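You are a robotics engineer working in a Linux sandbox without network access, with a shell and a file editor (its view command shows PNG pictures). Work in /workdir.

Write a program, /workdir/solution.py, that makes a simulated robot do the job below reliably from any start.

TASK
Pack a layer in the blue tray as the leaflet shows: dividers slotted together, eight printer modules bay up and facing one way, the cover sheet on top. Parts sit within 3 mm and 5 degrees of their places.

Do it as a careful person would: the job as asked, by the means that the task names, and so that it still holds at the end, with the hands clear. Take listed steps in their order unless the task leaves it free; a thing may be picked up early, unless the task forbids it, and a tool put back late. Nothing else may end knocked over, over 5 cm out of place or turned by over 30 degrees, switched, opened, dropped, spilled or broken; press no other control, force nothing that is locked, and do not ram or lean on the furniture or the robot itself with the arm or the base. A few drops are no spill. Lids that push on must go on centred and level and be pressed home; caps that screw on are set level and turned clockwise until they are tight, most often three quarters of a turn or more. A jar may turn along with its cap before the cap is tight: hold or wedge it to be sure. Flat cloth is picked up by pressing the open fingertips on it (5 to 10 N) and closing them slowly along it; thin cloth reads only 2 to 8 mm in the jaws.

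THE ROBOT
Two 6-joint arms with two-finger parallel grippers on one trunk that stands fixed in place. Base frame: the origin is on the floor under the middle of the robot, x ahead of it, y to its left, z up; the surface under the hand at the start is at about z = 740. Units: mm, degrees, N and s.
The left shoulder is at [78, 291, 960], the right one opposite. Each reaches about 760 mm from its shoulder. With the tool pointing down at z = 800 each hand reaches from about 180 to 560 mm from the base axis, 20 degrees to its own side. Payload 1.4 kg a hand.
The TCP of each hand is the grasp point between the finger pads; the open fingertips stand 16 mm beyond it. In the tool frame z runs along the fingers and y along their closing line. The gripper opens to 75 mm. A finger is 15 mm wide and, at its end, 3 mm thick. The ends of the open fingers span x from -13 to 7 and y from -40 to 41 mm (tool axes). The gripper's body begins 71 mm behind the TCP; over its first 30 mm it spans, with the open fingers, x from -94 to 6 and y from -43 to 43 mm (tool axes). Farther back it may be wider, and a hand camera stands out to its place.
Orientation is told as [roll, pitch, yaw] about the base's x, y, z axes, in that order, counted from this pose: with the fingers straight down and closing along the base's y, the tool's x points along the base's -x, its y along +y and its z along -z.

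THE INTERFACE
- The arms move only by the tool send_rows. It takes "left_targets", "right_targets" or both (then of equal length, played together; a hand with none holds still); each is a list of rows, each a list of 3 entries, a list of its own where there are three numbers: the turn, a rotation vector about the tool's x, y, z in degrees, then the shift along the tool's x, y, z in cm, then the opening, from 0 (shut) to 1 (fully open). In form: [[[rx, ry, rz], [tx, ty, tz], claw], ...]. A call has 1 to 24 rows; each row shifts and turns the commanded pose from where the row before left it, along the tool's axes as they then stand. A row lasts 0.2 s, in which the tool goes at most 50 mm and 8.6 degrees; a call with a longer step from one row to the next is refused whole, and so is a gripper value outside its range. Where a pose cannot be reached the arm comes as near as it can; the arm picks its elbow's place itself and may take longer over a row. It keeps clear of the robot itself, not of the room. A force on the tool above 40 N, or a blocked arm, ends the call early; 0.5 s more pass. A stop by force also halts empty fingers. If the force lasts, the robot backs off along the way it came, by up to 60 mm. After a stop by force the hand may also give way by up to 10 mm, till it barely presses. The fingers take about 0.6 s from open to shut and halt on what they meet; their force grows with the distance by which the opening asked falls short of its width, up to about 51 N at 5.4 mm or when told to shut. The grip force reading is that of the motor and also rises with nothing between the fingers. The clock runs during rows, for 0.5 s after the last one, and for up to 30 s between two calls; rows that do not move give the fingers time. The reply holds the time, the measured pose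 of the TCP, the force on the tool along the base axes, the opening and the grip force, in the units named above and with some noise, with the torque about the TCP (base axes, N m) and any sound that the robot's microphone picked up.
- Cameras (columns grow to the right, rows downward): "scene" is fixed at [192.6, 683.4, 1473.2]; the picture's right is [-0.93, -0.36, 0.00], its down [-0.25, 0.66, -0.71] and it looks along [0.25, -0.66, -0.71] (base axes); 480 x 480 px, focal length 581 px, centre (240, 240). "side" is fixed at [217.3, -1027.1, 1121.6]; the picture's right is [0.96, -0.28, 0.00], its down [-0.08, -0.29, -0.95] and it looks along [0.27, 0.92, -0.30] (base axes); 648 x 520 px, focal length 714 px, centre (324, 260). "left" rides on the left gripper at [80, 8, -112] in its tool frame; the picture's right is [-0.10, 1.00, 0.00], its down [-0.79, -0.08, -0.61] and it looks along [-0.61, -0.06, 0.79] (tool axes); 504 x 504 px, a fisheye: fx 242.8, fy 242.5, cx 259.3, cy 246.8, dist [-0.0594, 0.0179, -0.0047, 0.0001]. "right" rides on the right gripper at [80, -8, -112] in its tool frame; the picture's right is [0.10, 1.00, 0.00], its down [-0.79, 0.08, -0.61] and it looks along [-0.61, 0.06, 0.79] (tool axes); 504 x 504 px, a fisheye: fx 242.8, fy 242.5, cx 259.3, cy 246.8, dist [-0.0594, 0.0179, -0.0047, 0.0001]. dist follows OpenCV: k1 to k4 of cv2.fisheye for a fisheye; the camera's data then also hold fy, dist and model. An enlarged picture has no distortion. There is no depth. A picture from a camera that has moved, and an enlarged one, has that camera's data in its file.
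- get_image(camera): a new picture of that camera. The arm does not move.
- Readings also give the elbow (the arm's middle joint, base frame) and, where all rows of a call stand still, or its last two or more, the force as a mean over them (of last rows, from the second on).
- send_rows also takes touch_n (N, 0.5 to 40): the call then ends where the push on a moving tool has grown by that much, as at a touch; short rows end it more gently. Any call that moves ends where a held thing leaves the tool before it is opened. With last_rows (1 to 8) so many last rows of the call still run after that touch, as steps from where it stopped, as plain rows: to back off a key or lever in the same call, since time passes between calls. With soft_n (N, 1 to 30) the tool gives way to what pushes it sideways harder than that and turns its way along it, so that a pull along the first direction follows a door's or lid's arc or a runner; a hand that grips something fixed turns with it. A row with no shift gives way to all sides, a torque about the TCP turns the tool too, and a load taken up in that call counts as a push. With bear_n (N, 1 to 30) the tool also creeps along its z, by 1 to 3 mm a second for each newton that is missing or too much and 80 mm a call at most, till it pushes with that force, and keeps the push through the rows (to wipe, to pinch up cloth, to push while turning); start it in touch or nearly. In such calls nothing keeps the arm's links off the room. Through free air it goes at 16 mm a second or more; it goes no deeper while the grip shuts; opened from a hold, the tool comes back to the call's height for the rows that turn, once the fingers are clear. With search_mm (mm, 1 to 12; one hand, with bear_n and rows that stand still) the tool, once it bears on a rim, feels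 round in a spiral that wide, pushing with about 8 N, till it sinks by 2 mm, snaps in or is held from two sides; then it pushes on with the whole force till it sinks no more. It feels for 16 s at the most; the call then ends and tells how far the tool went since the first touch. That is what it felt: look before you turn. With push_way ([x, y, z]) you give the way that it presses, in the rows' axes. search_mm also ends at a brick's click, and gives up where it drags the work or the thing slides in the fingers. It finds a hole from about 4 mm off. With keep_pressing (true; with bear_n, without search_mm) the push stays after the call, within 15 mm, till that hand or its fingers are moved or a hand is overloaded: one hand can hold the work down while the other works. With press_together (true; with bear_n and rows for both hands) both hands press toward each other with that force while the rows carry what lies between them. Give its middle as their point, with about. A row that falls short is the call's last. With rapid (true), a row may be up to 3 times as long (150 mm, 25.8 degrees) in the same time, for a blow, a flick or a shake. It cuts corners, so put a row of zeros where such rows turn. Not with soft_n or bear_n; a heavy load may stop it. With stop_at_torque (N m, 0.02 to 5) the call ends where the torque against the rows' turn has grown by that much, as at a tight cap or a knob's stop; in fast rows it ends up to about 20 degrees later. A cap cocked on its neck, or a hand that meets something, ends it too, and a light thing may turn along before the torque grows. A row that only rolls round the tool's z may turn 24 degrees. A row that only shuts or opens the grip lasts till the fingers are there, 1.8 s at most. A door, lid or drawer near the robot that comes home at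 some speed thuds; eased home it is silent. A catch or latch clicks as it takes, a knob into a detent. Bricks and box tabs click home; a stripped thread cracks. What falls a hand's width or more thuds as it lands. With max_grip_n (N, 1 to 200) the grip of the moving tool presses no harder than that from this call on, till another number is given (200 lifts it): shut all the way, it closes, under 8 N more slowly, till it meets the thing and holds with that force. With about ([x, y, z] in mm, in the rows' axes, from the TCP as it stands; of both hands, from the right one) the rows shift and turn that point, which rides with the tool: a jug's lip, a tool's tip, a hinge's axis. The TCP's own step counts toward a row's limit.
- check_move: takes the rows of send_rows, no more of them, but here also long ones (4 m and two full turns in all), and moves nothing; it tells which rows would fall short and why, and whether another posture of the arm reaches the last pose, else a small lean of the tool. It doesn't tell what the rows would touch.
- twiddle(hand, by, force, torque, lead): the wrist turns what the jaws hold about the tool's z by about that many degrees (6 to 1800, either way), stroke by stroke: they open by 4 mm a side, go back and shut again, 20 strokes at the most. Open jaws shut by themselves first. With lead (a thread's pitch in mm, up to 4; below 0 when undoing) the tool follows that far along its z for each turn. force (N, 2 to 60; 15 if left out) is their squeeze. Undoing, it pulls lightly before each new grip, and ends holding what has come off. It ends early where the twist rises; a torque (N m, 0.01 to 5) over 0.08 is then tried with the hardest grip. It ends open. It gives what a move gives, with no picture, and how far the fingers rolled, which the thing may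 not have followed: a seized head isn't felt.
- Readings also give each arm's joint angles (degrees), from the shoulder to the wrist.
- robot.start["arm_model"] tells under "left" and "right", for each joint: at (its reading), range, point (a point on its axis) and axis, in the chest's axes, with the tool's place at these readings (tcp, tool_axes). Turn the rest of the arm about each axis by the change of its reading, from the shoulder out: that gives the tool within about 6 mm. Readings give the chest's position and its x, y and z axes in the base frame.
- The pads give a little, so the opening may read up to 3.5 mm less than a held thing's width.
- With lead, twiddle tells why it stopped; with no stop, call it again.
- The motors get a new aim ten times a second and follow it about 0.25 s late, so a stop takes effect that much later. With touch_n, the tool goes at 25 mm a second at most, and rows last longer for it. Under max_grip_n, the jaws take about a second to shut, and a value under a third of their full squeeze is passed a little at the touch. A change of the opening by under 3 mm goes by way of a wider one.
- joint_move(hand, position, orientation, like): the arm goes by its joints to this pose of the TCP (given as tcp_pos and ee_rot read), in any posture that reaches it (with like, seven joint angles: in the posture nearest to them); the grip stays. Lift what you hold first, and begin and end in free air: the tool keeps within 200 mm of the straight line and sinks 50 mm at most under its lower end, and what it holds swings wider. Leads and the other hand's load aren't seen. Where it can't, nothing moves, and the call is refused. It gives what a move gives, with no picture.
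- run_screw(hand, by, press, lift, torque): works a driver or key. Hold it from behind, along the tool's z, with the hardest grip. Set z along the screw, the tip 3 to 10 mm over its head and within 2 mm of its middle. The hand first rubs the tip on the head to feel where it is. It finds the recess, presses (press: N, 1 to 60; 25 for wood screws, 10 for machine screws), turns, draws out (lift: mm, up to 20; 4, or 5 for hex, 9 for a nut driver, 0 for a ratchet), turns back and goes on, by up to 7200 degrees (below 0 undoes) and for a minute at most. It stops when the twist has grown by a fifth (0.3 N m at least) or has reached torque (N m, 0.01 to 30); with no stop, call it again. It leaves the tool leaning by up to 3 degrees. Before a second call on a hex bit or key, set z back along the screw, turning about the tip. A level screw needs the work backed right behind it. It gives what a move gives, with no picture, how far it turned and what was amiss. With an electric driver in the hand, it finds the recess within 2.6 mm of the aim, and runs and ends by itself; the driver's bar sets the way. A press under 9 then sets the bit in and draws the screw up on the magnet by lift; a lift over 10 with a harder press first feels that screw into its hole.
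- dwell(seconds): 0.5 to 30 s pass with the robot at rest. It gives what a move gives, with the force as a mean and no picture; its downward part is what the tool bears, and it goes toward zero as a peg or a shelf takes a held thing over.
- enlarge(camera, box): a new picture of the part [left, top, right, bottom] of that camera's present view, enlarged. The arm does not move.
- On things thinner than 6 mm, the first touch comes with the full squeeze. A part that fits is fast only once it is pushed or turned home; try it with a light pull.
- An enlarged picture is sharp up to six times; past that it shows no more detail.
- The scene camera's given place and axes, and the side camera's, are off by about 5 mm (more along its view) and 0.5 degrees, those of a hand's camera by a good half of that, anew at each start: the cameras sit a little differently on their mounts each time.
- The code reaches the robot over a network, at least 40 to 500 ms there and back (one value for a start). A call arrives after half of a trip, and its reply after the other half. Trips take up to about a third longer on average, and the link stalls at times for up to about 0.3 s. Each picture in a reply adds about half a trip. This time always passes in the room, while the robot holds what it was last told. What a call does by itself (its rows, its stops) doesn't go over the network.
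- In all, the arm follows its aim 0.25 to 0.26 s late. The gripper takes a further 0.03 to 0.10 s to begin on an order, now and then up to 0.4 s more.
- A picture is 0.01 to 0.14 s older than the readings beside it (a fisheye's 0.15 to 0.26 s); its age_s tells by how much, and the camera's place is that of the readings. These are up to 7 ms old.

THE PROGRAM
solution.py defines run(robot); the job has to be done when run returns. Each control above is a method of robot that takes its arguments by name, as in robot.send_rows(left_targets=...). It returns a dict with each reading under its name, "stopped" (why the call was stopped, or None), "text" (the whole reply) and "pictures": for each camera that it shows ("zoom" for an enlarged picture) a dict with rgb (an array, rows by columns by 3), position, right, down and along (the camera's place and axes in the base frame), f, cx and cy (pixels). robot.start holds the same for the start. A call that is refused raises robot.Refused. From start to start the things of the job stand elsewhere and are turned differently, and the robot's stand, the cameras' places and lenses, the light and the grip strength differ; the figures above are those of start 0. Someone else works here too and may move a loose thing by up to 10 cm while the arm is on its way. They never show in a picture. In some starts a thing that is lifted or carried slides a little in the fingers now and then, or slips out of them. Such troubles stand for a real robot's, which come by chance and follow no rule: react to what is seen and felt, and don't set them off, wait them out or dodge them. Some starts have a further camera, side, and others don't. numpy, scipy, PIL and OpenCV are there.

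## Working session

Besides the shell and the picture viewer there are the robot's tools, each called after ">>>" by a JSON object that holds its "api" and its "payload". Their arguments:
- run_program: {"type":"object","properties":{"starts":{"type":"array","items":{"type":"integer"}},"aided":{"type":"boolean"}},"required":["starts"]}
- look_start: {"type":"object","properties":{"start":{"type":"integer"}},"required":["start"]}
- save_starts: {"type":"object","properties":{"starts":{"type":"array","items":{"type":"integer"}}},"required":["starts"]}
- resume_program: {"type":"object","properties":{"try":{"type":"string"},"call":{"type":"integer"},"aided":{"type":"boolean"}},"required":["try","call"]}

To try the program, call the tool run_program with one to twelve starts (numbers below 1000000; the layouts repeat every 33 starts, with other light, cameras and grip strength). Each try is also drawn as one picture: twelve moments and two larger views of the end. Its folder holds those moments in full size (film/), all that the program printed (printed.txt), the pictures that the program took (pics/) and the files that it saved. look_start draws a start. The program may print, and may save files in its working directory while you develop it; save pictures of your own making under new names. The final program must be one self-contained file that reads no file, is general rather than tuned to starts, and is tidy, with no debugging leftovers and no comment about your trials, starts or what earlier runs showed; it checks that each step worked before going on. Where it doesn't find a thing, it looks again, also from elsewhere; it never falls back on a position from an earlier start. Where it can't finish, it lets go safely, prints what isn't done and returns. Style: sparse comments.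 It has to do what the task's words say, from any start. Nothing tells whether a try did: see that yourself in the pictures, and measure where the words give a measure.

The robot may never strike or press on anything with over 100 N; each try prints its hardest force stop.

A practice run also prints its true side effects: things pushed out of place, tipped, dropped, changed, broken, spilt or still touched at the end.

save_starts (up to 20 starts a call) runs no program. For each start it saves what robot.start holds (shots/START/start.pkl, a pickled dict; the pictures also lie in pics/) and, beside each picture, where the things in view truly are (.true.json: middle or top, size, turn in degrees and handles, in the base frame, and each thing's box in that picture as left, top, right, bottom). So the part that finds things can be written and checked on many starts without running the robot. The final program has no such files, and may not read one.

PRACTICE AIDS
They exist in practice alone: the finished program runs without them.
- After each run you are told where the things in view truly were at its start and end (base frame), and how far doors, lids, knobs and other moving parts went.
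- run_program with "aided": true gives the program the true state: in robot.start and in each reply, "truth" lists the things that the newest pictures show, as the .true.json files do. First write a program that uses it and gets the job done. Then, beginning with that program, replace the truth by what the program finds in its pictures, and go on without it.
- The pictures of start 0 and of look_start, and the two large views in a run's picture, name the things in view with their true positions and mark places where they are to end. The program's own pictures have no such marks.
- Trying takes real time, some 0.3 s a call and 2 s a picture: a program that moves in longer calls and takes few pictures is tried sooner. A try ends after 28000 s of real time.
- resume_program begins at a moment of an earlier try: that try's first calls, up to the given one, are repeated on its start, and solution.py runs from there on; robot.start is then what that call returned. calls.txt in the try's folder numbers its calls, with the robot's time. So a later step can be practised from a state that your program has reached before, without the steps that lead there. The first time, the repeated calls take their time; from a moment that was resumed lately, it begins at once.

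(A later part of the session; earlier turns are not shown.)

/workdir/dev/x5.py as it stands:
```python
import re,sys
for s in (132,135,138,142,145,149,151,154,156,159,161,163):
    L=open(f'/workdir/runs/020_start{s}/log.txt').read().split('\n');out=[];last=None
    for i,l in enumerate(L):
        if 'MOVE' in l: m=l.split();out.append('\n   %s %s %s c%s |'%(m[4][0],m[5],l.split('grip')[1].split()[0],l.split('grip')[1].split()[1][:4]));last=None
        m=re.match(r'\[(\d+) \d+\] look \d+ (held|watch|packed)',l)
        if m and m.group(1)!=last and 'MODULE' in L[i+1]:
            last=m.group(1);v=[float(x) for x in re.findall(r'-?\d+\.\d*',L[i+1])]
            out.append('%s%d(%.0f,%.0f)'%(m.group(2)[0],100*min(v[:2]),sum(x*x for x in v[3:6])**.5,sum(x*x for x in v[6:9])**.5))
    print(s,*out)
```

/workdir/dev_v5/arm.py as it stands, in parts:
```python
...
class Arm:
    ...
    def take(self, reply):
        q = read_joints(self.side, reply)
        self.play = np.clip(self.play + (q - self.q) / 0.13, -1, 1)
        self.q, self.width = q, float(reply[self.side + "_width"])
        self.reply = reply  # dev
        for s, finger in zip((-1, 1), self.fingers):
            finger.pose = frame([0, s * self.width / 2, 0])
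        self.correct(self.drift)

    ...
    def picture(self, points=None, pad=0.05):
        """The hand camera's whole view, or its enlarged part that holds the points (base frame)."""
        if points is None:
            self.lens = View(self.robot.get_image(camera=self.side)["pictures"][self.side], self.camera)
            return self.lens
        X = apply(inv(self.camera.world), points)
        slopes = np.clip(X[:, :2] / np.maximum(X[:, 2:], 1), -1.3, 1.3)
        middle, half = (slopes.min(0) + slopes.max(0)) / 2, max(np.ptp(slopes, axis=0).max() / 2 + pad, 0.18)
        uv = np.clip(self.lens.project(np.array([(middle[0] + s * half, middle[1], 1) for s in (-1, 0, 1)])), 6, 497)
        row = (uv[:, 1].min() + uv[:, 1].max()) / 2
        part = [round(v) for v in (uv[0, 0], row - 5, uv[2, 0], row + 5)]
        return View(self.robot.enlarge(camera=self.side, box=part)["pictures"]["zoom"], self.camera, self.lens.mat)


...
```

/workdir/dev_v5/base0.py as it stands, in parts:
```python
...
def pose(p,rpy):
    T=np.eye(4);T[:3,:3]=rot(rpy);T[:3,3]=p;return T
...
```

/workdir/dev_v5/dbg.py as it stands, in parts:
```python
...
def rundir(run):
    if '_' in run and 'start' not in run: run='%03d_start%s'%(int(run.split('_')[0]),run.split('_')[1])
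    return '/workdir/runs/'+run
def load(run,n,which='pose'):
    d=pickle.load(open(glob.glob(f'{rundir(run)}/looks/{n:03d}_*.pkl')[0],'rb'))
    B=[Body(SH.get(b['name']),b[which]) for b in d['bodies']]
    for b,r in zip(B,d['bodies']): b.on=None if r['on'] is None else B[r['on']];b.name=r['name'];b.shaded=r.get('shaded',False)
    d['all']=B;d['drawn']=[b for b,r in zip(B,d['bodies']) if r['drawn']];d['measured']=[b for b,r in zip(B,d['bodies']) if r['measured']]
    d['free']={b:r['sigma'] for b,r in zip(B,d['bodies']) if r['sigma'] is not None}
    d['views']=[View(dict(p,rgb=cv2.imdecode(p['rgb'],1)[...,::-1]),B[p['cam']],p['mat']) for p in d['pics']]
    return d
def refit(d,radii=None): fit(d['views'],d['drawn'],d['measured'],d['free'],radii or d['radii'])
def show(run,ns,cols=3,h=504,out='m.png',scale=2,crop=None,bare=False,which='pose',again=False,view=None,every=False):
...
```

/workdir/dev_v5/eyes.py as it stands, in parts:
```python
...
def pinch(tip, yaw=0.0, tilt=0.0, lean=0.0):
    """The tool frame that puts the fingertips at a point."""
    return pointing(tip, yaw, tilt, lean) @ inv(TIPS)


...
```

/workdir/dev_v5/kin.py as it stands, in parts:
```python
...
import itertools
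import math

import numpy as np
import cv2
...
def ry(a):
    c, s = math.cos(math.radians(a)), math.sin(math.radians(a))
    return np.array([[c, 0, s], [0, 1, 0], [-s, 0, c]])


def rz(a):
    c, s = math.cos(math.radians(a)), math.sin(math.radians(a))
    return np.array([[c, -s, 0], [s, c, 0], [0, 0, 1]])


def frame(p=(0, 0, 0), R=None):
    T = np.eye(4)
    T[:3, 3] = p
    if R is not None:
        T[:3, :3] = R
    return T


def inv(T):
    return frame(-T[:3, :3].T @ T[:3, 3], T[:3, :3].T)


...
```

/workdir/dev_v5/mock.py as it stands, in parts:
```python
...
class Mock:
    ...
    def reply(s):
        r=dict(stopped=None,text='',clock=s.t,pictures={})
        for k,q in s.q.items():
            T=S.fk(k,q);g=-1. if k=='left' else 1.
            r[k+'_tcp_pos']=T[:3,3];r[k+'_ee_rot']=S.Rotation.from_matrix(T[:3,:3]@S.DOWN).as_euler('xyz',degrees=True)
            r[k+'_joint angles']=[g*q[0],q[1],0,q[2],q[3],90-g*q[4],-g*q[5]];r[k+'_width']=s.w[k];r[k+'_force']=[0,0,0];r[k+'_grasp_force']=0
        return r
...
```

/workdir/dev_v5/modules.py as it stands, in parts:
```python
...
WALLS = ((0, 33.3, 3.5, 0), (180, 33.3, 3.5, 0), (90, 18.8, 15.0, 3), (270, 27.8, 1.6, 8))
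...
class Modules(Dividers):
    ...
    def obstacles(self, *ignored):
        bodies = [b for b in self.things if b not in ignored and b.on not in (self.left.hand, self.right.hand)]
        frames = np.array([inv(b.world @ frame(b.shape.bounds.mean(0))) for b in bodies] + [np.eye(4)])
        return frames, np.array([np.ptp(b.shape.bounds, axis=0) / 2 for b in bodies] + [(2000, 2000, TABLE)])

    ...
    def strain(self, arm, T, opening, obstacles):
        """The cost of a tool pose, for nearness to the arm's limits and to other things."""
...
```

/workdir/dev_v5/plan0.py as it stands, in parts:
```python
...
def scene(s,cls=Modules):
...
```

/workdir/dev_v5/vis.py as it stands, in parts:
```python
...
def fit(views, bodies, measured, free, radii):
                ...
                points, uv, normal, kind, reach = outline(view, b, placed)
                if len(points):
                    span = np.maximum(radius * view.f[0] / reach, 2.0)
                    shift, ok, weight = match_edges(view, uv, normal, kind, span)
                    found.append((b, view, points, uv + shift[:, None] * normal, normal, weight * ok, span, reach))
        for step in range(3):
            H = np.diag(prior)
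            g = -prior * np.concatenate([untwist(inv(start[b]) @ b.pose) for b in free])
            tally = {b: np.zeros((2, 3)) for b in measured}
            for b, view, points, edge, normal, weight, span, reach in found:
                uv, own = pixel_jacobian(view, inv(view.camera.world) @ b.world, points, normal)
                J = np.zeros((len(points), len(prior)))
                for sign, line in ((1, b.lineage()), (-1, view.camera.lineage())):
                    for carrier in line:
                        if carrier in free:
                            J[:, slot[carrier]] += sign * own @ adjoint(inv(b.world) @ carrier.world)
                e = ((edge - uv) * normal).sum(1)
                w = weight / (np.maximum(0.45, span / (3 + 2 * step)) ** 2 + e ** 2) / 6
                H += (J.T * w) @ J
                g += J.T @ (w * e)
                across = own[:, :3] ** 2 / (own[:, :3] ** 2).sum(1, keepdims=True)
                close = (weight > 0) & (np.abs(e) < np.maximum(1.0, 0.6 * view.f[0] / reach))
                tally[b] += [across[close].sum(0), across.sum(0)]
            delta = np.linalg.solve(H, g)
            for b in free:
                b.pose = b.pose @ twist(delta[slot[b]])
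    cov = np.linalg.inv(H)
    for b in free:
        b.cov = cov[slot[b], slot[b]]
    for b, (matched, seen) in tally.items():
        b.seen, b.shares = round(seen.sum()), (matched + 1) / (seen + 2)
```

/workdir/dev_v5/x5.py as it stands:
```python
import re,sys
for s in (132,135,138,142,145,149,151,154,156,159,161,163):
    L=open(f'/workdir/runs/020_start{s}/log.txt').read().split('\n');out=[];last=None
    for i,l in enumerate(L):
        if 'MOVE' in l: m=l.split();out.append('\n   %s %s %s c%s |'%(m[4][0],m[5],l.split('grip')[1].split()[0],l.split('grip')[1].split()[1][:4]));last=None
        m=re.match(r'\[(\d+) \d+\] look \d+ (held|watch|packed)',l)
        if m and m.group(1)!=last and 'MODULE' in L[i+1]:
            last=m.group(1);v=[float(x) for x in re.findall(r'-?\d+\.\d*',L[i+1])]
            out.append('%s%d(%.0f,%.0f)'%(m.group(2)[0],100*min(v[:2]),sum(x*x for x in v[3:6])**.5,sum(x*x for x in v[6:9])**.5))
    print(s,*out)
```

```bash
cd /workdir; grep -n -B6 -A3 'cover or the tray was lost' runs/020_*/log.txt | cut -c1-220; grep -c 'no module can' runs/020_*/log.txt; grep -h -B3 -m1 'no module can' runs/020_*/log.txt | cut -c1-200; python dev/x5.py | head -70; ls runs/020_start154/looks | head -80 | tr '\n' ' '
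```

```text
runs/020_start154/log.txt-1811-[827 1100] look 451 cover 
runs/020_start154/log.txt-1812-      TRAY [0.63 0.25 0.43]/242 moved [-0.5   1.24  0.    0.   -0.    0.54] sd [1.32 1.36 0.   0.   0.   0.31] 
runs/020_start154/log.txt-1813-      PALM [0. 0. 0.]/0 moved [-1.04 -0.83 -0.02 -0.27  0.13 -0.58] sd [1.28 1.93 1.05 0.24 0.18 0.26] 
runs/020_start154/log.txt-1814-      PALM [0. 0. 0.]/0 moved [ 0.49 -0.06  0.89 -0.23  0.18  0.14] sd [1.26 1.31 0.6  0.2  0.22 0.27] 
runs/020_start154/log.txt-1815-      COVER [0.77 0.92 0.91]/463 moved [-0.16  0.21 -1.16 -1.52 -7.41  0.22] sd [0.25 0.13 0.15 0.12 0.06 0.07]
runs/020_start154/log.txt-1816-[827 1100]    cover [-0.23  4.62 42.85 -1.19 -7.54 -0.71] [0.77 0.92 0.91] [0.63 0.25 0.43] [ 0. -4. 81.]/-180/7
runs/020_start154/log.txt:1817:[827 1100] TROUBLE place_cover () the cover or the tray was lost from sight
runs/020_start154/log.txt-1818-[828 1104] vantage left 460 30 138
runs/020_start154/log.txt-1819-[831 1106] look 452  
runs/020_start154/log.txt-1820-      TRAY [0.63 0.88 0.75]/156 moved [-0.14  0.04  0.   -0.    0.   -0.29] sd [2.71 2.74 0.   0.   0.   0.73] 
runs/020_start132/log.txt:0
runs/020_start135/log.txt:0
runs/020_start138/log.txt:0
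runs/020_start142/log.txt:0
runs/020_start145/log.txt:0
runs/020_start149/log.txt:0
runs/020_start151/log.txt:5
runs/020_start154/log.txt:0
runs/020_start156/log.txt:0
runs/020_start159/log.txt:0
runs/020_start161/log.txt:1
runs/020_start163/log.txt:0
      PALM [0. 0. 0.]/0 moved [ 0.23  0.17  0.37  0.09  0.08 -0.04] sd [1.14 1.34 0.91 0.26 0.08 0.26]
[611 887]    packed 6 [ 0.76 -0.07  0.04  0.08  0.02  1.12] moved [-0.04 -0.83] [0.92 0.98 0.98] [42. 35. 20.]/0/0 [-123.   37.   20.]/-1/0 [ 41. -33.  20.]/-1/0 [-40.  37.  20.]/1/0 [125.  35.  20.]/
[611 887] STEP module 8
[611 887] TROUBLE fill_cell (7,) no module can be brought to its cell
--
      PALM [0. 0. 0.]/0 moved [-0.33 -0.51 -0.34  0.04  0.08 -0.17] sd [0.75 1.38 1.49 0.33 0.17 0.16]
[463 646]    watch [ 3.09 -0.91  6.08 -0.22 -0.17  0.64] in hand [0. 0. 0. 0. 0. 0.] [0.5  0.5  0.33] [0.51 0.7  0.95]
[463 646] TROUBLE fill_cell (2,) a module does not go into its cell
[464 650] TROUBLE fill_cell (2,) no module can be brought to its cell
132 
   r cell 3.5 c1.0 | h88(1,1) h69(1,1) w94(0,0) w94(0,0) w94(0,0) w94(0,0) w94(0,0) w94(0,0) p95(0,0) 
   r cell 1.6 c8.0 | h88(1,2) h94(2,4) w82(0,1) w82(1,1) w81(1,1) w80(1,2) w80(1,2) w82(1,2) p56(4,0) 
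   r cell 3.5 c0.0 | p95(0,0) h81(2,0) h62(0,0) w94(0,0) w91(0,0) w94(0,0) w92(0,0) p95(0,0) 
   l cell 3.5 c2.8 | h93(1,0) h85(0,0) w40(0,0) h68(0,0) w68(0,0) w39(0,1) h50(0,0) 
   l cell 3.5 c2.8 | h94(1,0) h71(0,0) w41(0,0) h41(0,0) 
   l cell 3.5 c2.8 | h94(1,0) h69(0,0) w42(0,0) h45(0,0) 
   l cell 3.5 c2.8 | h94(1,0) h72(0,0) w48(1,2) h44(0,0) w51(0,0) w37(1,3) h52(0,0) 
   l cell 3.5 c2.8 | h94(1,0) h75(0,0) w56(0,2) w50(0,1) h44(0,0) w54(1,0) w54(0,1) w34(0,1) h54(0,0) w62(0,1) w44(0,0) h25(2,1) w57(0,0) w39(0,1)
135 
   r cell 3.5 c2.0 | h86(1,0) h75(0,0) w89(0,1) w89(0,1) w86(0,1) w86(0,1) w85(0,1) w86(0,1) p92(1,1) 
   l relay 3.5 c0.0 | h75(3,2) h96(0,0) 
   r cell 3.5 c2.0 | h94(1,0) h66(0,0) w88(0,1) w87(0,1) w90(0,1) w86(0,1) p38(0,0) 
   l cell 3.5 c9.4 | h80(1,0) h55(2,3) w35(0,0) h56(0,1) w43(1,0) w64(1,2) h61(0,1) w80(0,0) w35(0,0) h70(0,1) w77(1,2) w35(0,0) 
   l cell 3.5 c0 | h88(0,1) w35(0,0) h62(1,1) w49(0,0) w32(0,0) h52(2,5) w41(1,0) w44(2,3) h59(0,0) w70(1,2) w35(0,0) 
   l cell 3.5 c0 | h81(1,0) w35(0,0) h64(0,0) w47(1,0) w35(0,0) h60(0,0) w38(1,1) w35(0,0) h66(0,0) w44(1,0) w35(0,0) 
   l cell 3.5 c0 | h88(1,1) w35(0,0) h61(0,1) w46(1,0) w63(1,2) h63(0,0) w82(0,0) w35(0,0) h73(1,1) w55(1,0) w35(0,0) 
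   l cell 3.5 c0 | h86(1,1) w36(1,1) h59(0,0) w49(0,0) w35(0,0) h56(0,0) w53(1,0) w63(1,2) h68(0,1) w78(0,1) w35(0,0)
138 
   r cell 3.5 c1.0 | h86(1,0) h97(0,0) w94(0,1) w94(0,1) p95(5,0) 
   r cell 3.5 c2.0 | 
   r cell 3.5 c2.0 | p86(0,0) h64(3,5) h76(0,1) w57(0,1) 
   r cell 3.1 c0 | h84(0,1) w66(0,1) 
   r cell 3.1 c0 | h76(0,1) w42(0,1) 
   r cell 3.1 c0 | h84(0,1) w75(0,1)
142 
   r cell 3.5 c2.8 | h37(4,13) h87(0,1) w80(0,1) w86(0,1) p96(1,1) 
   r cell 1.6 c10.5 | h74(2,6) h90(1,3) w93(0,1) w93(0,1) p91(4,3) 
   r cell 3.5 c2.8 | p95(0,0) h73(1,0) h89(0,0) w54(0,0) w57(0,0) w56(0,0) w57(0,0) p95(1,0) 
   l cell 3.5 c9.4 | h72(1,1) h78(0,1) w35(1,2) h68(0,0) w67(1,0) w35(0,1) h45(5,11) 
   l cell 3.5 c9.4 | h57(1,1) h68(0,1) w35(0,0) h65(0,1) w61(1,0) w32(0,1) h61(0,0) w63(1,0) w35(0,1) h33(3,9) 
   l cell 3.5 c9.4 | h67(1,1) h74(0,0) w39(0,0) h68(0,1) w62(0,1) w35(0,1) h59(0,1) w41(1,3) w50(0,0) h56(0,3) w81(0,1) w26(0,0) 
   l cell 3.4 c0 | h68(1,4) w35(0,0) h66(0,1) w68(1,0) w36(0,0) h66(0,0) w66(0,0) w36(0,1) h69(0,0) w65(0,0) w34(1,3) 
   l cell 3.4 c0 | h71(0,1) w33(0,2) h66(0,1) w68(0,0) w36(0,1) h70(0,0) w72(0,0) w32(0,1) h62(0,0) w66(0,1) w39(0,0)
145 
   r cell 3.5 c2.0 | h96(0,0) h85(0,0) w74(1,3) w92(0,0) w42(0,0) h73(0,0) w69(0,0) w75(0,2) w66(0,1) p96(0,0) 
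   l cell 3.5 c9.4 | 
   l cell 3.5 c9.4 | 
   l cell 3.5 c9.4 | 
   l cell 3.5 c9.4 | 
   l cell 3.5 c9.4 |
149 
   r cell 3.5 c2.0 | h96(1,1) h73(0,0) w92(0,1) w92(0,1) p95(3,0) 
   r cell 3.5 c2.0 | p95(0,0) h74(2,1) h74(0,0) w91(0,1) w91(0,1) w90(0,1) w88(0,1) p96(2,0) 
   r cell 3.5 c2.0 | p96(0,0) h74(1,1) h74(0,0) w92(0,1) w92(0,1) w92(0,1) w91(0,1) w91(0,1) w90(0,1) p96(0,0) 
   r cell 3.5 c2.0 | h96(1,0) h69(0,0) w91(0,1) w89(0,1) p96(3,1) 
   r cell 3.5 c2.0 | p94(0,0) h65(1,0) h91(4,12) w85(0,1) w88(0,1) p91(4,0) 
   r cell 3.5 c2.0 | p90(0,0) h63(0,1) h68(0,0) w88(0,1) w88(0,1) w87(0,2) w83(0,1) p94(6,1) 
   r cell 3.5 c2.0 | p88(0,0) h62(0,0) h67(0,0) w92(0,2) w92(0,1) w91(0,2) w92(0,2) p52(1,2) 
   r cell 3.5 c9.4 | h80(2,1) h82(0,0) w30(0,1) h79(0,1) w78(0,0) w28(1,1) h79(0,0) w78(0,0) w26(0,1) h79(0,0) w73(0,0) w26(1,1) 
   r cell 3.4 c0 | h85(0,1) w26(0,1) h78(0,1) w78(0,0) w26(0,1) h79(0,0) w79(0,0) w26(1,1) h79(0,0) w80(0,0) w26(1,1) 
   r cell 3.4 c0 | h85(0,1) w26(0,1) h79(0,1) w80(0,0) w26(1,1) h81(0,0) w80(0,0) w26(1,2) h79(0,0) w79(0,0) w26(1,1) 
   r cell 3.4 c0 | h84(0,1) w26(0,1) h80(0,1) w74(0,0) w26(1,1) h80(0,0) w77(0,0) w26(1,2) h79(0,0) w77(0,0) w30(1,1) 
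   r cell 3.4 c0 | h86(0,1) w26(0,1) h79(0,1) w74(0,0) w30(1,2) h81(0,0) w75(0,0) w26(1,2) h79(0,0) w77(0,0) w30(1,1)
151 
   r cell 3.5 c1.0 | h96(1,0) h70(0,0) w94(0,1) w94(0,1) p96(3,0) 
   r cell 3.5 c0.0 | p95(0,0) h94(1,0) h94(0,0) w94(0,1) w94(0,1) p54(1,0) 
   r cell 15.0 c3.0 | h62(1,1) h94(1,1) w83(0,0) w82(0,1) w82(0,1) w82(0,1) w82(0,1) w81(0,1) p88(1,0) 
   r cell 15.0 c3.0 | h93(1,1) h92(0,1) w83(0,1) w83(0,1) w83(0,1) w84(0,1) w81(0,1) w84(0,1) w83(0,1) w83(0,1) p88(0,0) 
   r cell 15.0 c4.0 | h69(1,1) h94(2,4) w92(0,0) w90(0,0) p59(1,0) 
   l relay 3.5 c0.0 | h88(1,1) h96(0,0) 
   r cell 3.5 c0.0 | h86(1,1) h68(0,1) w80(0,2) w80(0,2) w67(0,2) w74(0,2) p85(0,1) 
   l relay 3.5 c2.8 | h62(3,1) h52(1,1) 
   r cell 3.5 c0.0 | h96(2,0) h87(0,0) w94(0,1) w94(0,1) w94(0,1) w94(0,2) p90(0,0) 
   r cell 1.6 c10.8 | h89(1,1) h91(2,3) w89(1,1) w89(1,1) p92(1,0)
154 
   r cell 3.5 c0.0 | h93(1,0) h88(0,0) w92(0,1) w83(0,1) p94(0,1) 
   r cell 3.5 c1.0 | h57(1,1) h94(1,2) w94(0,1) w94(0,1) w93(0,1) w93(0,1) w93(0,1) w93(0,1) p95(0,0) 
   r cell 15.0 c4.0 | h68(2,1) h95(1,2) w96(0,1) 
   r cell 16.9 c0 | h95(0,1) w96(0,1) w96(0,1) w96(0,1) 
001_tray.pkl 002_tray.pkl 003_tray.pkl 004_tray.pkl 005_tray.pkl 006_tray.pkl 007_tray.pkl 008_tray.pkl 009_tray.pkl 010_tray.pkl 011_tray.pkl 012_tray.pkl 013_tray.pkl 014_tray.pkl 015_tray.pkl 016_module.pkl 017_module.pkl 018_module.pkl 019_module.pkl 020_module.pkl 021_module.pkl 022_module.pkl 023_module.pkl 024_module.pkl 025_module.pkl 026_module.pkl 027_module.pkl 028_module.pkl 029_module.pkl 030_module.pkl 031_module.pkl 032_module.pkl 033_module.pkl 034_module.pkl 035_module.pkl 036_module.pkl 037_module.pkl 038_module.pkl 039_module.pkl 040_module.pkl 041_module.pkl 042_module.pkl 043_module.pkl 044_module.pkl 045_module.pkl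 046_module.pkl 047_module.pkl 048_module.pkl 049_module.pkl 050_module.pkl 051_module.pkl 052_module.pkl 053_module.pkl 054_module.pkl 055_module.pkl 056_module.pkl 057_module.pkl 058_module.pkl 059_module.pkl 060_module.pkl 061_module.pkl 062_module.pkl 063_module.pkl 064_module.pkl 065_module.pkl 066_module.pkl 067_module.pkl 068_module.pkl 069_module.pkl 070_module.pkl 071_find.pkl 072_find.pkl 073_find.pkl 074_find.pkl 075_find.pkl 076_strip.pkl 077_find.pkl 078_find.pkl 079_find.pkl 080_.pkl Exception ignored on flushing sys.stdout:
BrokenPipeError: [Errno 32] Broken pipe
```

```bash
cd /workdir; python - <<'E'
import sys;sys.path.insert(0,'dev')
from dbg import *
show('20_154',[16,20,24,30,40,50],cols=3,h=500,bare=True,view=0)
E
```

```text
(no output)
```

View /workdir/m.png

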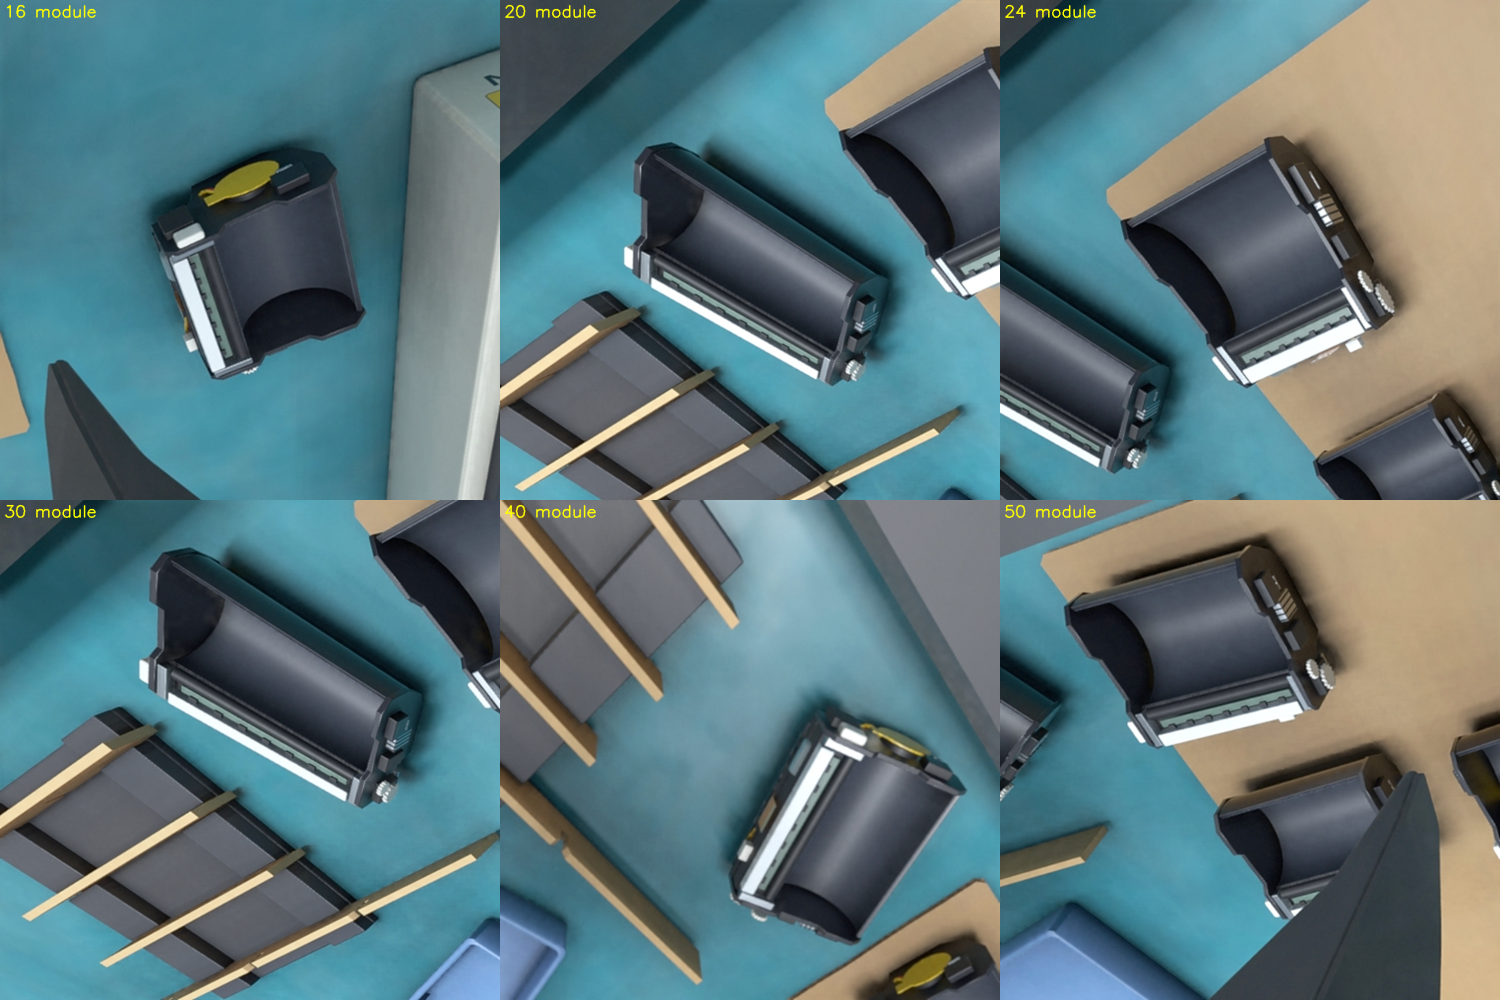

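```bash
cd /workdir; cat > dev/x10.py <<'E'
import sys;sys.path.insert(0,'/workdir/dev')
from plan0 import *
for s in (15,19,27,30,6,17,13,10,3,12,0):
    S=scene(s);m=max(S.modules,key=lambda b:np.linalg.norm(b.pose[:2,3]-[60,300]));arm=S.left
    ob=S.obstacles(*S.things)
    print(s,m.pose[:2,3].round())
    for angle,distance,th,cost in WALLS:
        res=[]
        for skew in (0,15,-15,30,-30):
          best=None
          for lean in (0,15,30,38,44,50,55,60):
            ok=[]
            for heading,tilt,al in itertools.product((1,-1),(-30,-20,-10,0,10,20,30,40,49),(-1,0,1)):
                along=-8.5*math.cos(math.radians(angle))+al*(6 if angle%180==0 else 16)
                z=max(1.5-lean/14,-12.5+(th/2+13)*math.sin(math.radians(lean)))+5.5*abs(math.sin(math.radians(tilt)))*math.cos(math.radians(lean))
                T=m.pose@frame(R=rz(angle))@frame([distance,along,z],rz(skew)@ry(lean))@pinch([0,0,0],90*heading,tilt)
                c=S.strain(arm,T,th+20,ob)
                if c<np.inf: ok.append((round(c),heading,tilt,al))
            if ok: best=(skew,lean,min(ok),len(ok));break
          if best: res.append(best)
        if res: print('   wall',angle,*res)
E
python dev/x10.py
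```

```text
15 [753.  37.]
   wall 180 (-15, 44, (23, 1, 49, -1), 1) (-30, 38, (20, 1, 49, -1), 1)
   wall 90 (0, 44, (24, -1, 30, 1), 1) (15, 50, (15, -1, 10, 1), 20) (-15, 38, (22, -1, 49, 1), 3) (30, 44, (22, 1, 30, 1), 4) (-30, 30, (21, -1, 49, 1), 1)
19 [759.  57.]
   wall 0 (0, 38, (10, -1, 49, 0), 9) (15, 44, (14, -1, 40, 1), 17) (-15, 30, (6, -1, 49, 1), 3) (30, 44, (23, -1, 20, 1), 3) (-30, 30, (7, -1, 49, 1), 3)
   wall 90 (0, 30, (12, 1, 49, -1), 1) (15, 30, (20, 1, 49, -1), 1) (-15, 30, (19, 1, 49, -1), 1) (-30, 38, (21, 1, 49, -1), 2)
27 [758.  32.]
   wall 180 (0, 38, (10, -1, 49, 1), 11) (15, 44, (15, -1, 30, 1), 16) (-15, 30, (6, -1, 49, 1), 3) (30, 44, (22, -1, 10, 1), 6) (-30, 30, (6, -1, 49, 0), 3)
   wall 270 (0, 30, (10, 1, 49, -1), 1) (15, 44, (26, 1, 49, -1), 1) (-15, 30, (13, 1, 49, -1), 1) (-30, 38, (13, 1, 49, -1), 2)
30 [766. 171.]
   wall 180 (0, 30, (5, -1, 49, 1), 15) (15, 38, (10, -1, 20, 1), 27) (-15, 15, (18, -1, 49, 1), 1) (30, 38, (11, -1, 0, 1), 22) (-30, 15, (3, -1, 49, 1), 3)
   wall 270 (0, 15, (4, 1, 49, -1), 1) (15, 0, (11, 1, 49, -1), 1) (-15, 15, (11, 1, 49, -1), 1) (30, 0, (9, 1, 49, -1), 1) (-30, 30, (3, 1, 49, -1), 3)
6 [744.  95.]
   wall 180 (0, 30, (5, 1, 49, -1), 12) (15, 15, (16, 1, 49, -1), 1) (-15, 38, (10, 1, 30, -1), 24) (30, 15, (4, 1, 49, -1), 3) (-30, 38, (13, -1, 10, -1), 17)
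   wall 90 (0, 15, (5, -1, 49, 1), 1) (15, 15, (16, -1, 49, 1), 1) (-15, 0, (12, -1, 49, 1), 1) (30, 30, (10, -1, 49, 1), 4) (-30, 0, (8, -1, 49, 1), 1)
17 [744.  99.]
   wall 0 (0, 38, (10, -1, 10, -1), 27) (15, 30, (12, 1, 40, 0), 9) (-15, 38, (9, -1, 20, -1), 30) (30, 30, (2, 1, 49, -1), 12) (-30, 30, (4, -1, 49, -1), 18)
   wall 90 (-15, 15, (10, 1, 49, -1), 1) (-30, 15, (8, 1, 49, -1), 1)
   wall 270 (0, 0, (13, -1, 49, 1), 1) (15, 15, (5, -1, 49, 1), 1) (30, 15, (9, -1, 49, 1), 1)
13 [758. 164.]
   wall 0 (0, 38, (9, 1, 20, -1), 27) (15, 30, (7, 1, 40, -1), 15) (-15, 38, (9, -1, 20, -1), 33) (30, 30, (2, 1, 49, -1), 9) (-30, 30, (5, -1, 40, -1), 18)
   wall 90 (-15, 15, (10, 1, 49, -1), 1) (-30, 15, (6, 1, 49, -1), 1)
   wall 270 (0, 0, (10, -1, 49, 1), 1) (15, 15, (4, -1, 49, 1), 1) (-15, 0, (14, -1, 49, 1), 1) (30, 15, (7, -1, 49, 1), 1)
10 [768. 282.]
   wall 180 (0, 38, (10, -1, 10, -1), 30) (15, 30, (12, 1, 40, 1), 8) (-15, 30, (18, -1, 40, -1), 2) (30, 30, (2, 1, 49, -1), 15) (-30, 30, (3, -1, 49, -1), 18)
   wall 90 (0, 0, (9, -1, 49, 1), 1) (15, 0, (16, -1, 49, 1), 1) (30, 15, (5, -1, 49, 1), 1)
   wall 270 (0, 0, (10, 1, 49, -1), 1) (-15, 0, (15, 1, 49, -1), 1) (-30, 15, (5, 1, 49, -1), 1)
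3 [746. 178.]
   wall 0 (0, 0, (3, 1, 49, -1), 3) (15, 0, (2, 1, 49, -1), 3) (-15, 15, (1, 1, 49, -1), 4) (30, 0, (3, 1, 49, -1), 3) (-30, 15, (5, 1, 49, -1), 3)
   wall 180 (15, 0, (15, -1, 49, 1), 1) (30, 0, (15, -1, 49, 1), 1)
   wall 270 (0, 30, (4, -1, 40, 0), 20) (15, 30, (18, -1, 20, 1), 1) (-15, 15, (11, -1, 49, 1), 2) (30, 30, (10, 1, 30, 1), 5) (-30, 15, (1, -1, 49, 1), 5)
12 [706.  49.]
   wall 0 (0, 15, (4, -1, 49, 1), 3) (15, 30, (2, -1, 49, 1), 18) (-15, 0, (13, -1, 49, 1), 1) (30, 30, (13, -1, 30, 1), 3) (-30, 0, (3, -1, 49, 1), 3)
   wall 90 (0, 15, (2, 1, 49, -1), 4) (15, 0, (5, 1, 49, -1), 2) (-15, 15, (15, 1, 49, -1), 1) (30, 0, (2, 1, 49, -1), 3) (-30, 30, (11, 1, 40, -1), 11)
0 [733. 141.]
   wall 0 (0, 15, (2, -1, 49, 1), 4) (15, 15, (9, -1, 49, 1), 2) (-15, 0, (4, -1, 49, 1), 3) (30, 30, (4, -1, 49, 1), 17) (-30, 0, (2, -1, 49, 1), 3)
   wall 90 (0, 15, (7, 1, 49, -1), 2) (15, 15, (1, 1, 49, -1), 4) (-15, 30, (10, 1, 40, -1), 16) (30, 0, (3, 1, 49, -1), 3) (-30, 30, (25, 1, 20, -1), 1)
```

```bash
cd /workdir; python - <<'E'
import re
def sub(path,a,b,n=1):
    s=open(path).read();assert s.count(a)>=1,(path,a);assert n!=1 or s.count(a)==1,(path,a,s.count(a));open(path,'w').write(s.replace(a,b))
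# A
sub('dev/vis.py','''            tally = {b: np.zeros((2, 3)) for b in measured}
''','''            tally = {b: np.zeros((2, 3)) for b in measured}
''')
sub('dev/vis.py','''                across = own[:, :3] ** 2 / (own[:, :3] ** 2).sum(1, keepdims=True)
                close = (weight > 0) & (np.abs(e) < np.maximum(1.0, 0.6 * view.f[0] / reach))
                tally[b] += [across[close].sum(0), across.sum(0)]
''','''                owner = b.on if b.on in measured and b not in free else b
                across = (own[:, :3] @ (inv(b.world) @ owner.world)[:3, :3]) ** 2
                across /= across.sum(1, keepdims=True)
                close = (weight > 0) & (np.abs(e) < np.maximum(1.0, 0.6 * view.f[0] / reach))
                tally[owner] += [across[close].sum(0), across.sum(0)]
''')
# G
sub('dev/kin.py','import math\n','import math\nimport time\n')
sub('dev/arm.py','''        self.q, self.width = q, float(reply[self.side + "_width"])
''','''        self.q, self.width, self.swaying = q, float(reply[self.side + "_width"]), True
''')
sub('dev/arm.py','''        if points is None:
            self.lens =''','''        if self.swaying:
            time.sleep(0.45)
            self.swaying = False
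        if points is None:
            self.lens =''')
E
cat > dev/x11.py <<'E'
import sys;sys.path.insert(0,'/workdir/dev')
from dbg import *
import os
for s in map(int,sys.argv[2:]):
    out={'TRAY':[],'RACK':[],'COVER':[]}
    for f in sorted(glob.glob(f'{rundir(sys.argv[1]+"_%d"%s)}/looks/*.pkl')):
        n,tag=os.path.basename(f)[:-4].split('_');n=int(n)
        if tag not in('find','watch','cover',''): continue
        d=load(sys.argv[1]+'_%d'%s,n);refit(d,(1.2,))
        for b in d['free']:
            if b.name in out: out[b.name].append('%d%s%d'%(n,(tag or 'p')[:2],100*b.score))
    for k,v in out.items():
        if v: print(s,k,' '.join(v))
E
(python dev/x11.py 20 138 154 > /tmp/a.txt &  python dev/x11.py 20 132 156 161 > /tmp/b.txt; wait); cat /tmp/a.txt /tmp/b.txt
```

```text
138 TRAY 78fi81 81fi97 82p95 93fi87 94p84 105fi90 106p86 117fi93 118p89 127fi88 129wa89 130wa87 132fi91 133fi92 134fi14 135fi92 136fi93 137fi93 138fi14 139fi91 140fi93 141fi93 142fi93 143fi90 144fi89 145fi89 146fi88 147fi94 148fi92 149fi92 150fi92 151fi90 152fi94 153fi94 154fi94 155fi87 156fi92 157fi92 158fi92 159fi91 160fi95 161fi95 162fi95 170fi88 171fi88 172fi26 173fi89 174fi91 175fi91 176fi45 177fi90 178fi92 179fi91 180fi44 181fi89 188wa81 189fi90 190fi90 191fi27 192fi89 193fi93 194fi93 195fi9 196fi86 197fi93 198fi93 199fi26 200fi89 202wa82 203fi90 204fi90 205fi9 206fi89 207fi92 208fi92 209fi9 210fi89 211fi92 212fi92 213fi26 214fi85 218wa82 219fi91 220fi90 221fi9 222fi86 223fi94 224fi94 225fi9 226fi86 227fi91 228fi91 229fi9 230fi87 232wa82
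138 RACK 77fi90 79fi92 91fi95 101fi92 102fi92 103fi18 115fi96
138 COVER 76fi98
154 TRAY 77fi55 78fi44 79fi44 80p97 101fi93 102p89 144fi94 145p85 153fi93 154p87 193fi93 195wa87 196wa90 205fi85 207wa82 208wa82 209wa82 210wa81 211wa82 212wa80 231fi78 233wa84 234fi77 235fi77 236fi1 238wa65 239wa82 240wa88 241fi79 242fi79 243fi1 244fi81 245fi74 246fi75 247fi1 249wa61 250wa83 251wa86 252wa87 256fi89 263wa81 264wa86 268fi91 269fi63 270fi91 272wa80 273wa85 350fi88 351fi89 352fi88 354wa74 355wa79 374fi91 381wa86 382wa86 383wa91 384wa86 385wa81 386wa87 389fi64 392fi81 399wa66 400wa65 404fi97 406wa87 407wa74 409fi79 417fi74 424wa91 425wa89 426wa91 427wa92 428wa89 429wa89 430wa90 431wa87 433fi74 434fi73 435fi1 440fi80 441fi80 442fi4 450p45 451co32 452p65 453co78 454co28 455co33 456co56 457co70
154 RACK 73fi4 74fi85 75fi87 99fi94 140fi83 141fi82 142fi13 151fi84
154 COVER 71fi21 72fi84 447fi94 451co80 453co79 454co70 455co67 456co69 457co83
132 TRAY 60fi96 61p96 90fi93 91p91 101fi94 102p83 111fi97 112p90 132fi85 139wa85 140wa83 141wa85 142wa84 143wa83 144wa85 148fi73 150wa91 151wa91 152wa91 153wa91 154wa90 155wa91 158fi84 161fi79 168wa89 169wa88 170wa89 171wa91 175fi96 177wa94 184wa86 185wa96 198fi96 205wa96 217fi95 224wa96 244fi94 251wa80 261wa89 262wa68 274fi95 281wa90 282wa94 292wa90 293wa87 294wa92 304wa78 305wa73 315wa88 316wa95
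132 RACK 56fi8 57fi92 58fi91 88fi93 99fi94 109fi96
132 COVER 54fi19 55fi98
156 TRAY 82fi96 83p96 94fi83 95p88 118fi92 119p90 127fi93 128p91 197fi91 204wa81 205wa82 209fi80 211wa80 212wa82 216fi94 223wa95 224wa95 225wa96 226wa95 230fi90 233fi89 240wa81 241wa81 242wa83 243wa85 247fi91 248fi91 249fi8 250fi93 251fi90 252fi90 253fi8 254fi92 255fi90 256fi90 257fi8 258fi91 260wa83 261fi89 262fi89 263fi8 264fi92 265fi89 266fi89 267fi7 268fi91 269fi89 270fi90 271fi7 272fi93 274wa83 275fi90 276fi90 277fi8 278fi93 279fi90 280fi90 281fi7 282fi92 283fi89 284fi89 285fi8 286fi92 288wa28 289fi87 290fi89 297wa86 298fi90 299fi90 300fi8 301fi93 302fi90 303fi90 304fi8 305fi94 306fi90 307fi90 308fi8 309fi92 311wa83
156 RACK 78fi6 79fi82 80fi91 92fi94 116fi93 125fi97
156 COVER 76fi2 77fi98
161 TRAY 85fi60 86fi44 87fi54 88p97 98fi90 99p86 109fi90 110p90 120fi92 121p85 140fi92 142wa84 143wa87 144wa80 145wa85 164fi85 166wa92 167wa92 184fi91 191wa92 198wa92 199wa89 206wa93 207wa89 214wa93 215wa89 216fi95 223wa90 230wa91 231wa87 238wa91 239wa91 246wa95 247wa89 248fi95 255wa93 262wa94 263wa90 270wa95 271wa86 278wa82 279wa91 280fi71 287wa94 294wa94 295wa93 302wa95 303wa90 310wa96 311wa41
161 RACK 81fi6 82fi86 83fi87 96fi94 107fi93 118fi95
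161 COVER 79fi0 80fi98
```

```bash
cd /workdir; python - <<'E'
import sys;sys.path.insert(0,'dev')
from dbg import *
show('20_154',[451,453,455],cols=2,h=620,again=True)
E
W=200 ./lg 20 154 'STEP the cover' 70 | grep -v PALM
```

```text
451 [('TRAY', array([0.73, 0.3 , 0.53])), ('COVER', array([0.83, 0.91, 0.9 ])), ('LONG', array([0.5, 0.5, 0.5])), ('SHORT', array([0.5, 0.5, 0.5])), ('SHORT', array([0.5, 0.5, 0.5])), ('SHORT', array([0.5, 0.5, 0.5]))]
453 [('TRAY', array([0.79, 0.93, 0.81])), ('COVER', array([0.78, 0.97, 0.89])), ('LONG', array([0.5, 0.5, 0.5])), ('SHORT', array([0.5, 0.5, 0.5])), ('SHORT', array([0.5, 0.5, 0.5])), ('SHORT', array([0.5, 0.5, 0.5]))]
455 [('TRAY', array([0.17, 0.9 , 0.65])), ('COVER', array([0.71, 0.95, 0.81])), ('LONG', array([0.5, 0.5, 0.5])), ('SHORT', array([0.5, 0.5, 0.5])), ('SHORT', array([0.5, 0.5, 0.5])), ('SHORT', array([0.5, 0.5, 0.5]))]
[809 1069] STEP the cover
[817 1087] gripped 18.5 [-0.44 -0.27 0.3 -0.1 -0.16 0.08] [0.91 0.98 0.98] vs truth [11.03 -0.9 -0.5] yaw -0.1 tilt 0
[822 1096] vantage left 460 30 138
[827 1100] cover [-0.23 4.62 42.85 -1.19 -7.54 -0.71] [0.77 0.92 0.91] [0.63 0.25 0.43] [0. -4. 81.]/-180/7
[827 1100] TROUBLE place_cover () the cover or the tray was lost from sight
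[828 1104] vantage left 460 30 138
[833 1106] cover [0.19 -3.55 45.26 -0.73 0.26 0.55] [0.78 0.97 0.89] [0.62 0.92 0.77] [-0. 3. 83.]/-180/1
[836 1110] cover [0.43 1.28 9.76 0.26 -0.06 0.49] [0.68 0.96 0.82] [0.13 0.92 0.69] [-0. -2. 46.]/-180/0
[841 1116] cover [1.99 -0.7 1.3 -0.02 -0.33 0.24] [0.69 0.94 0.81] [0.14 0.97 0.72] [-2. 0. 38.]/-180/0
[849 1128] cover [1.04 -0.46 2.25 -0.21 -0.16 -0.06] [0.7 0.95 0.82] [0.46 0.92 0.79] [-1. 0. 39.]/-180/1
[855 1135] cover [1.15 -0.32 1.1 0.27 -0.46 -0.06] [0.85 0.95 0.9] [0.77 0.98 0.9] [-1. 0. 37.]/-180/0
```

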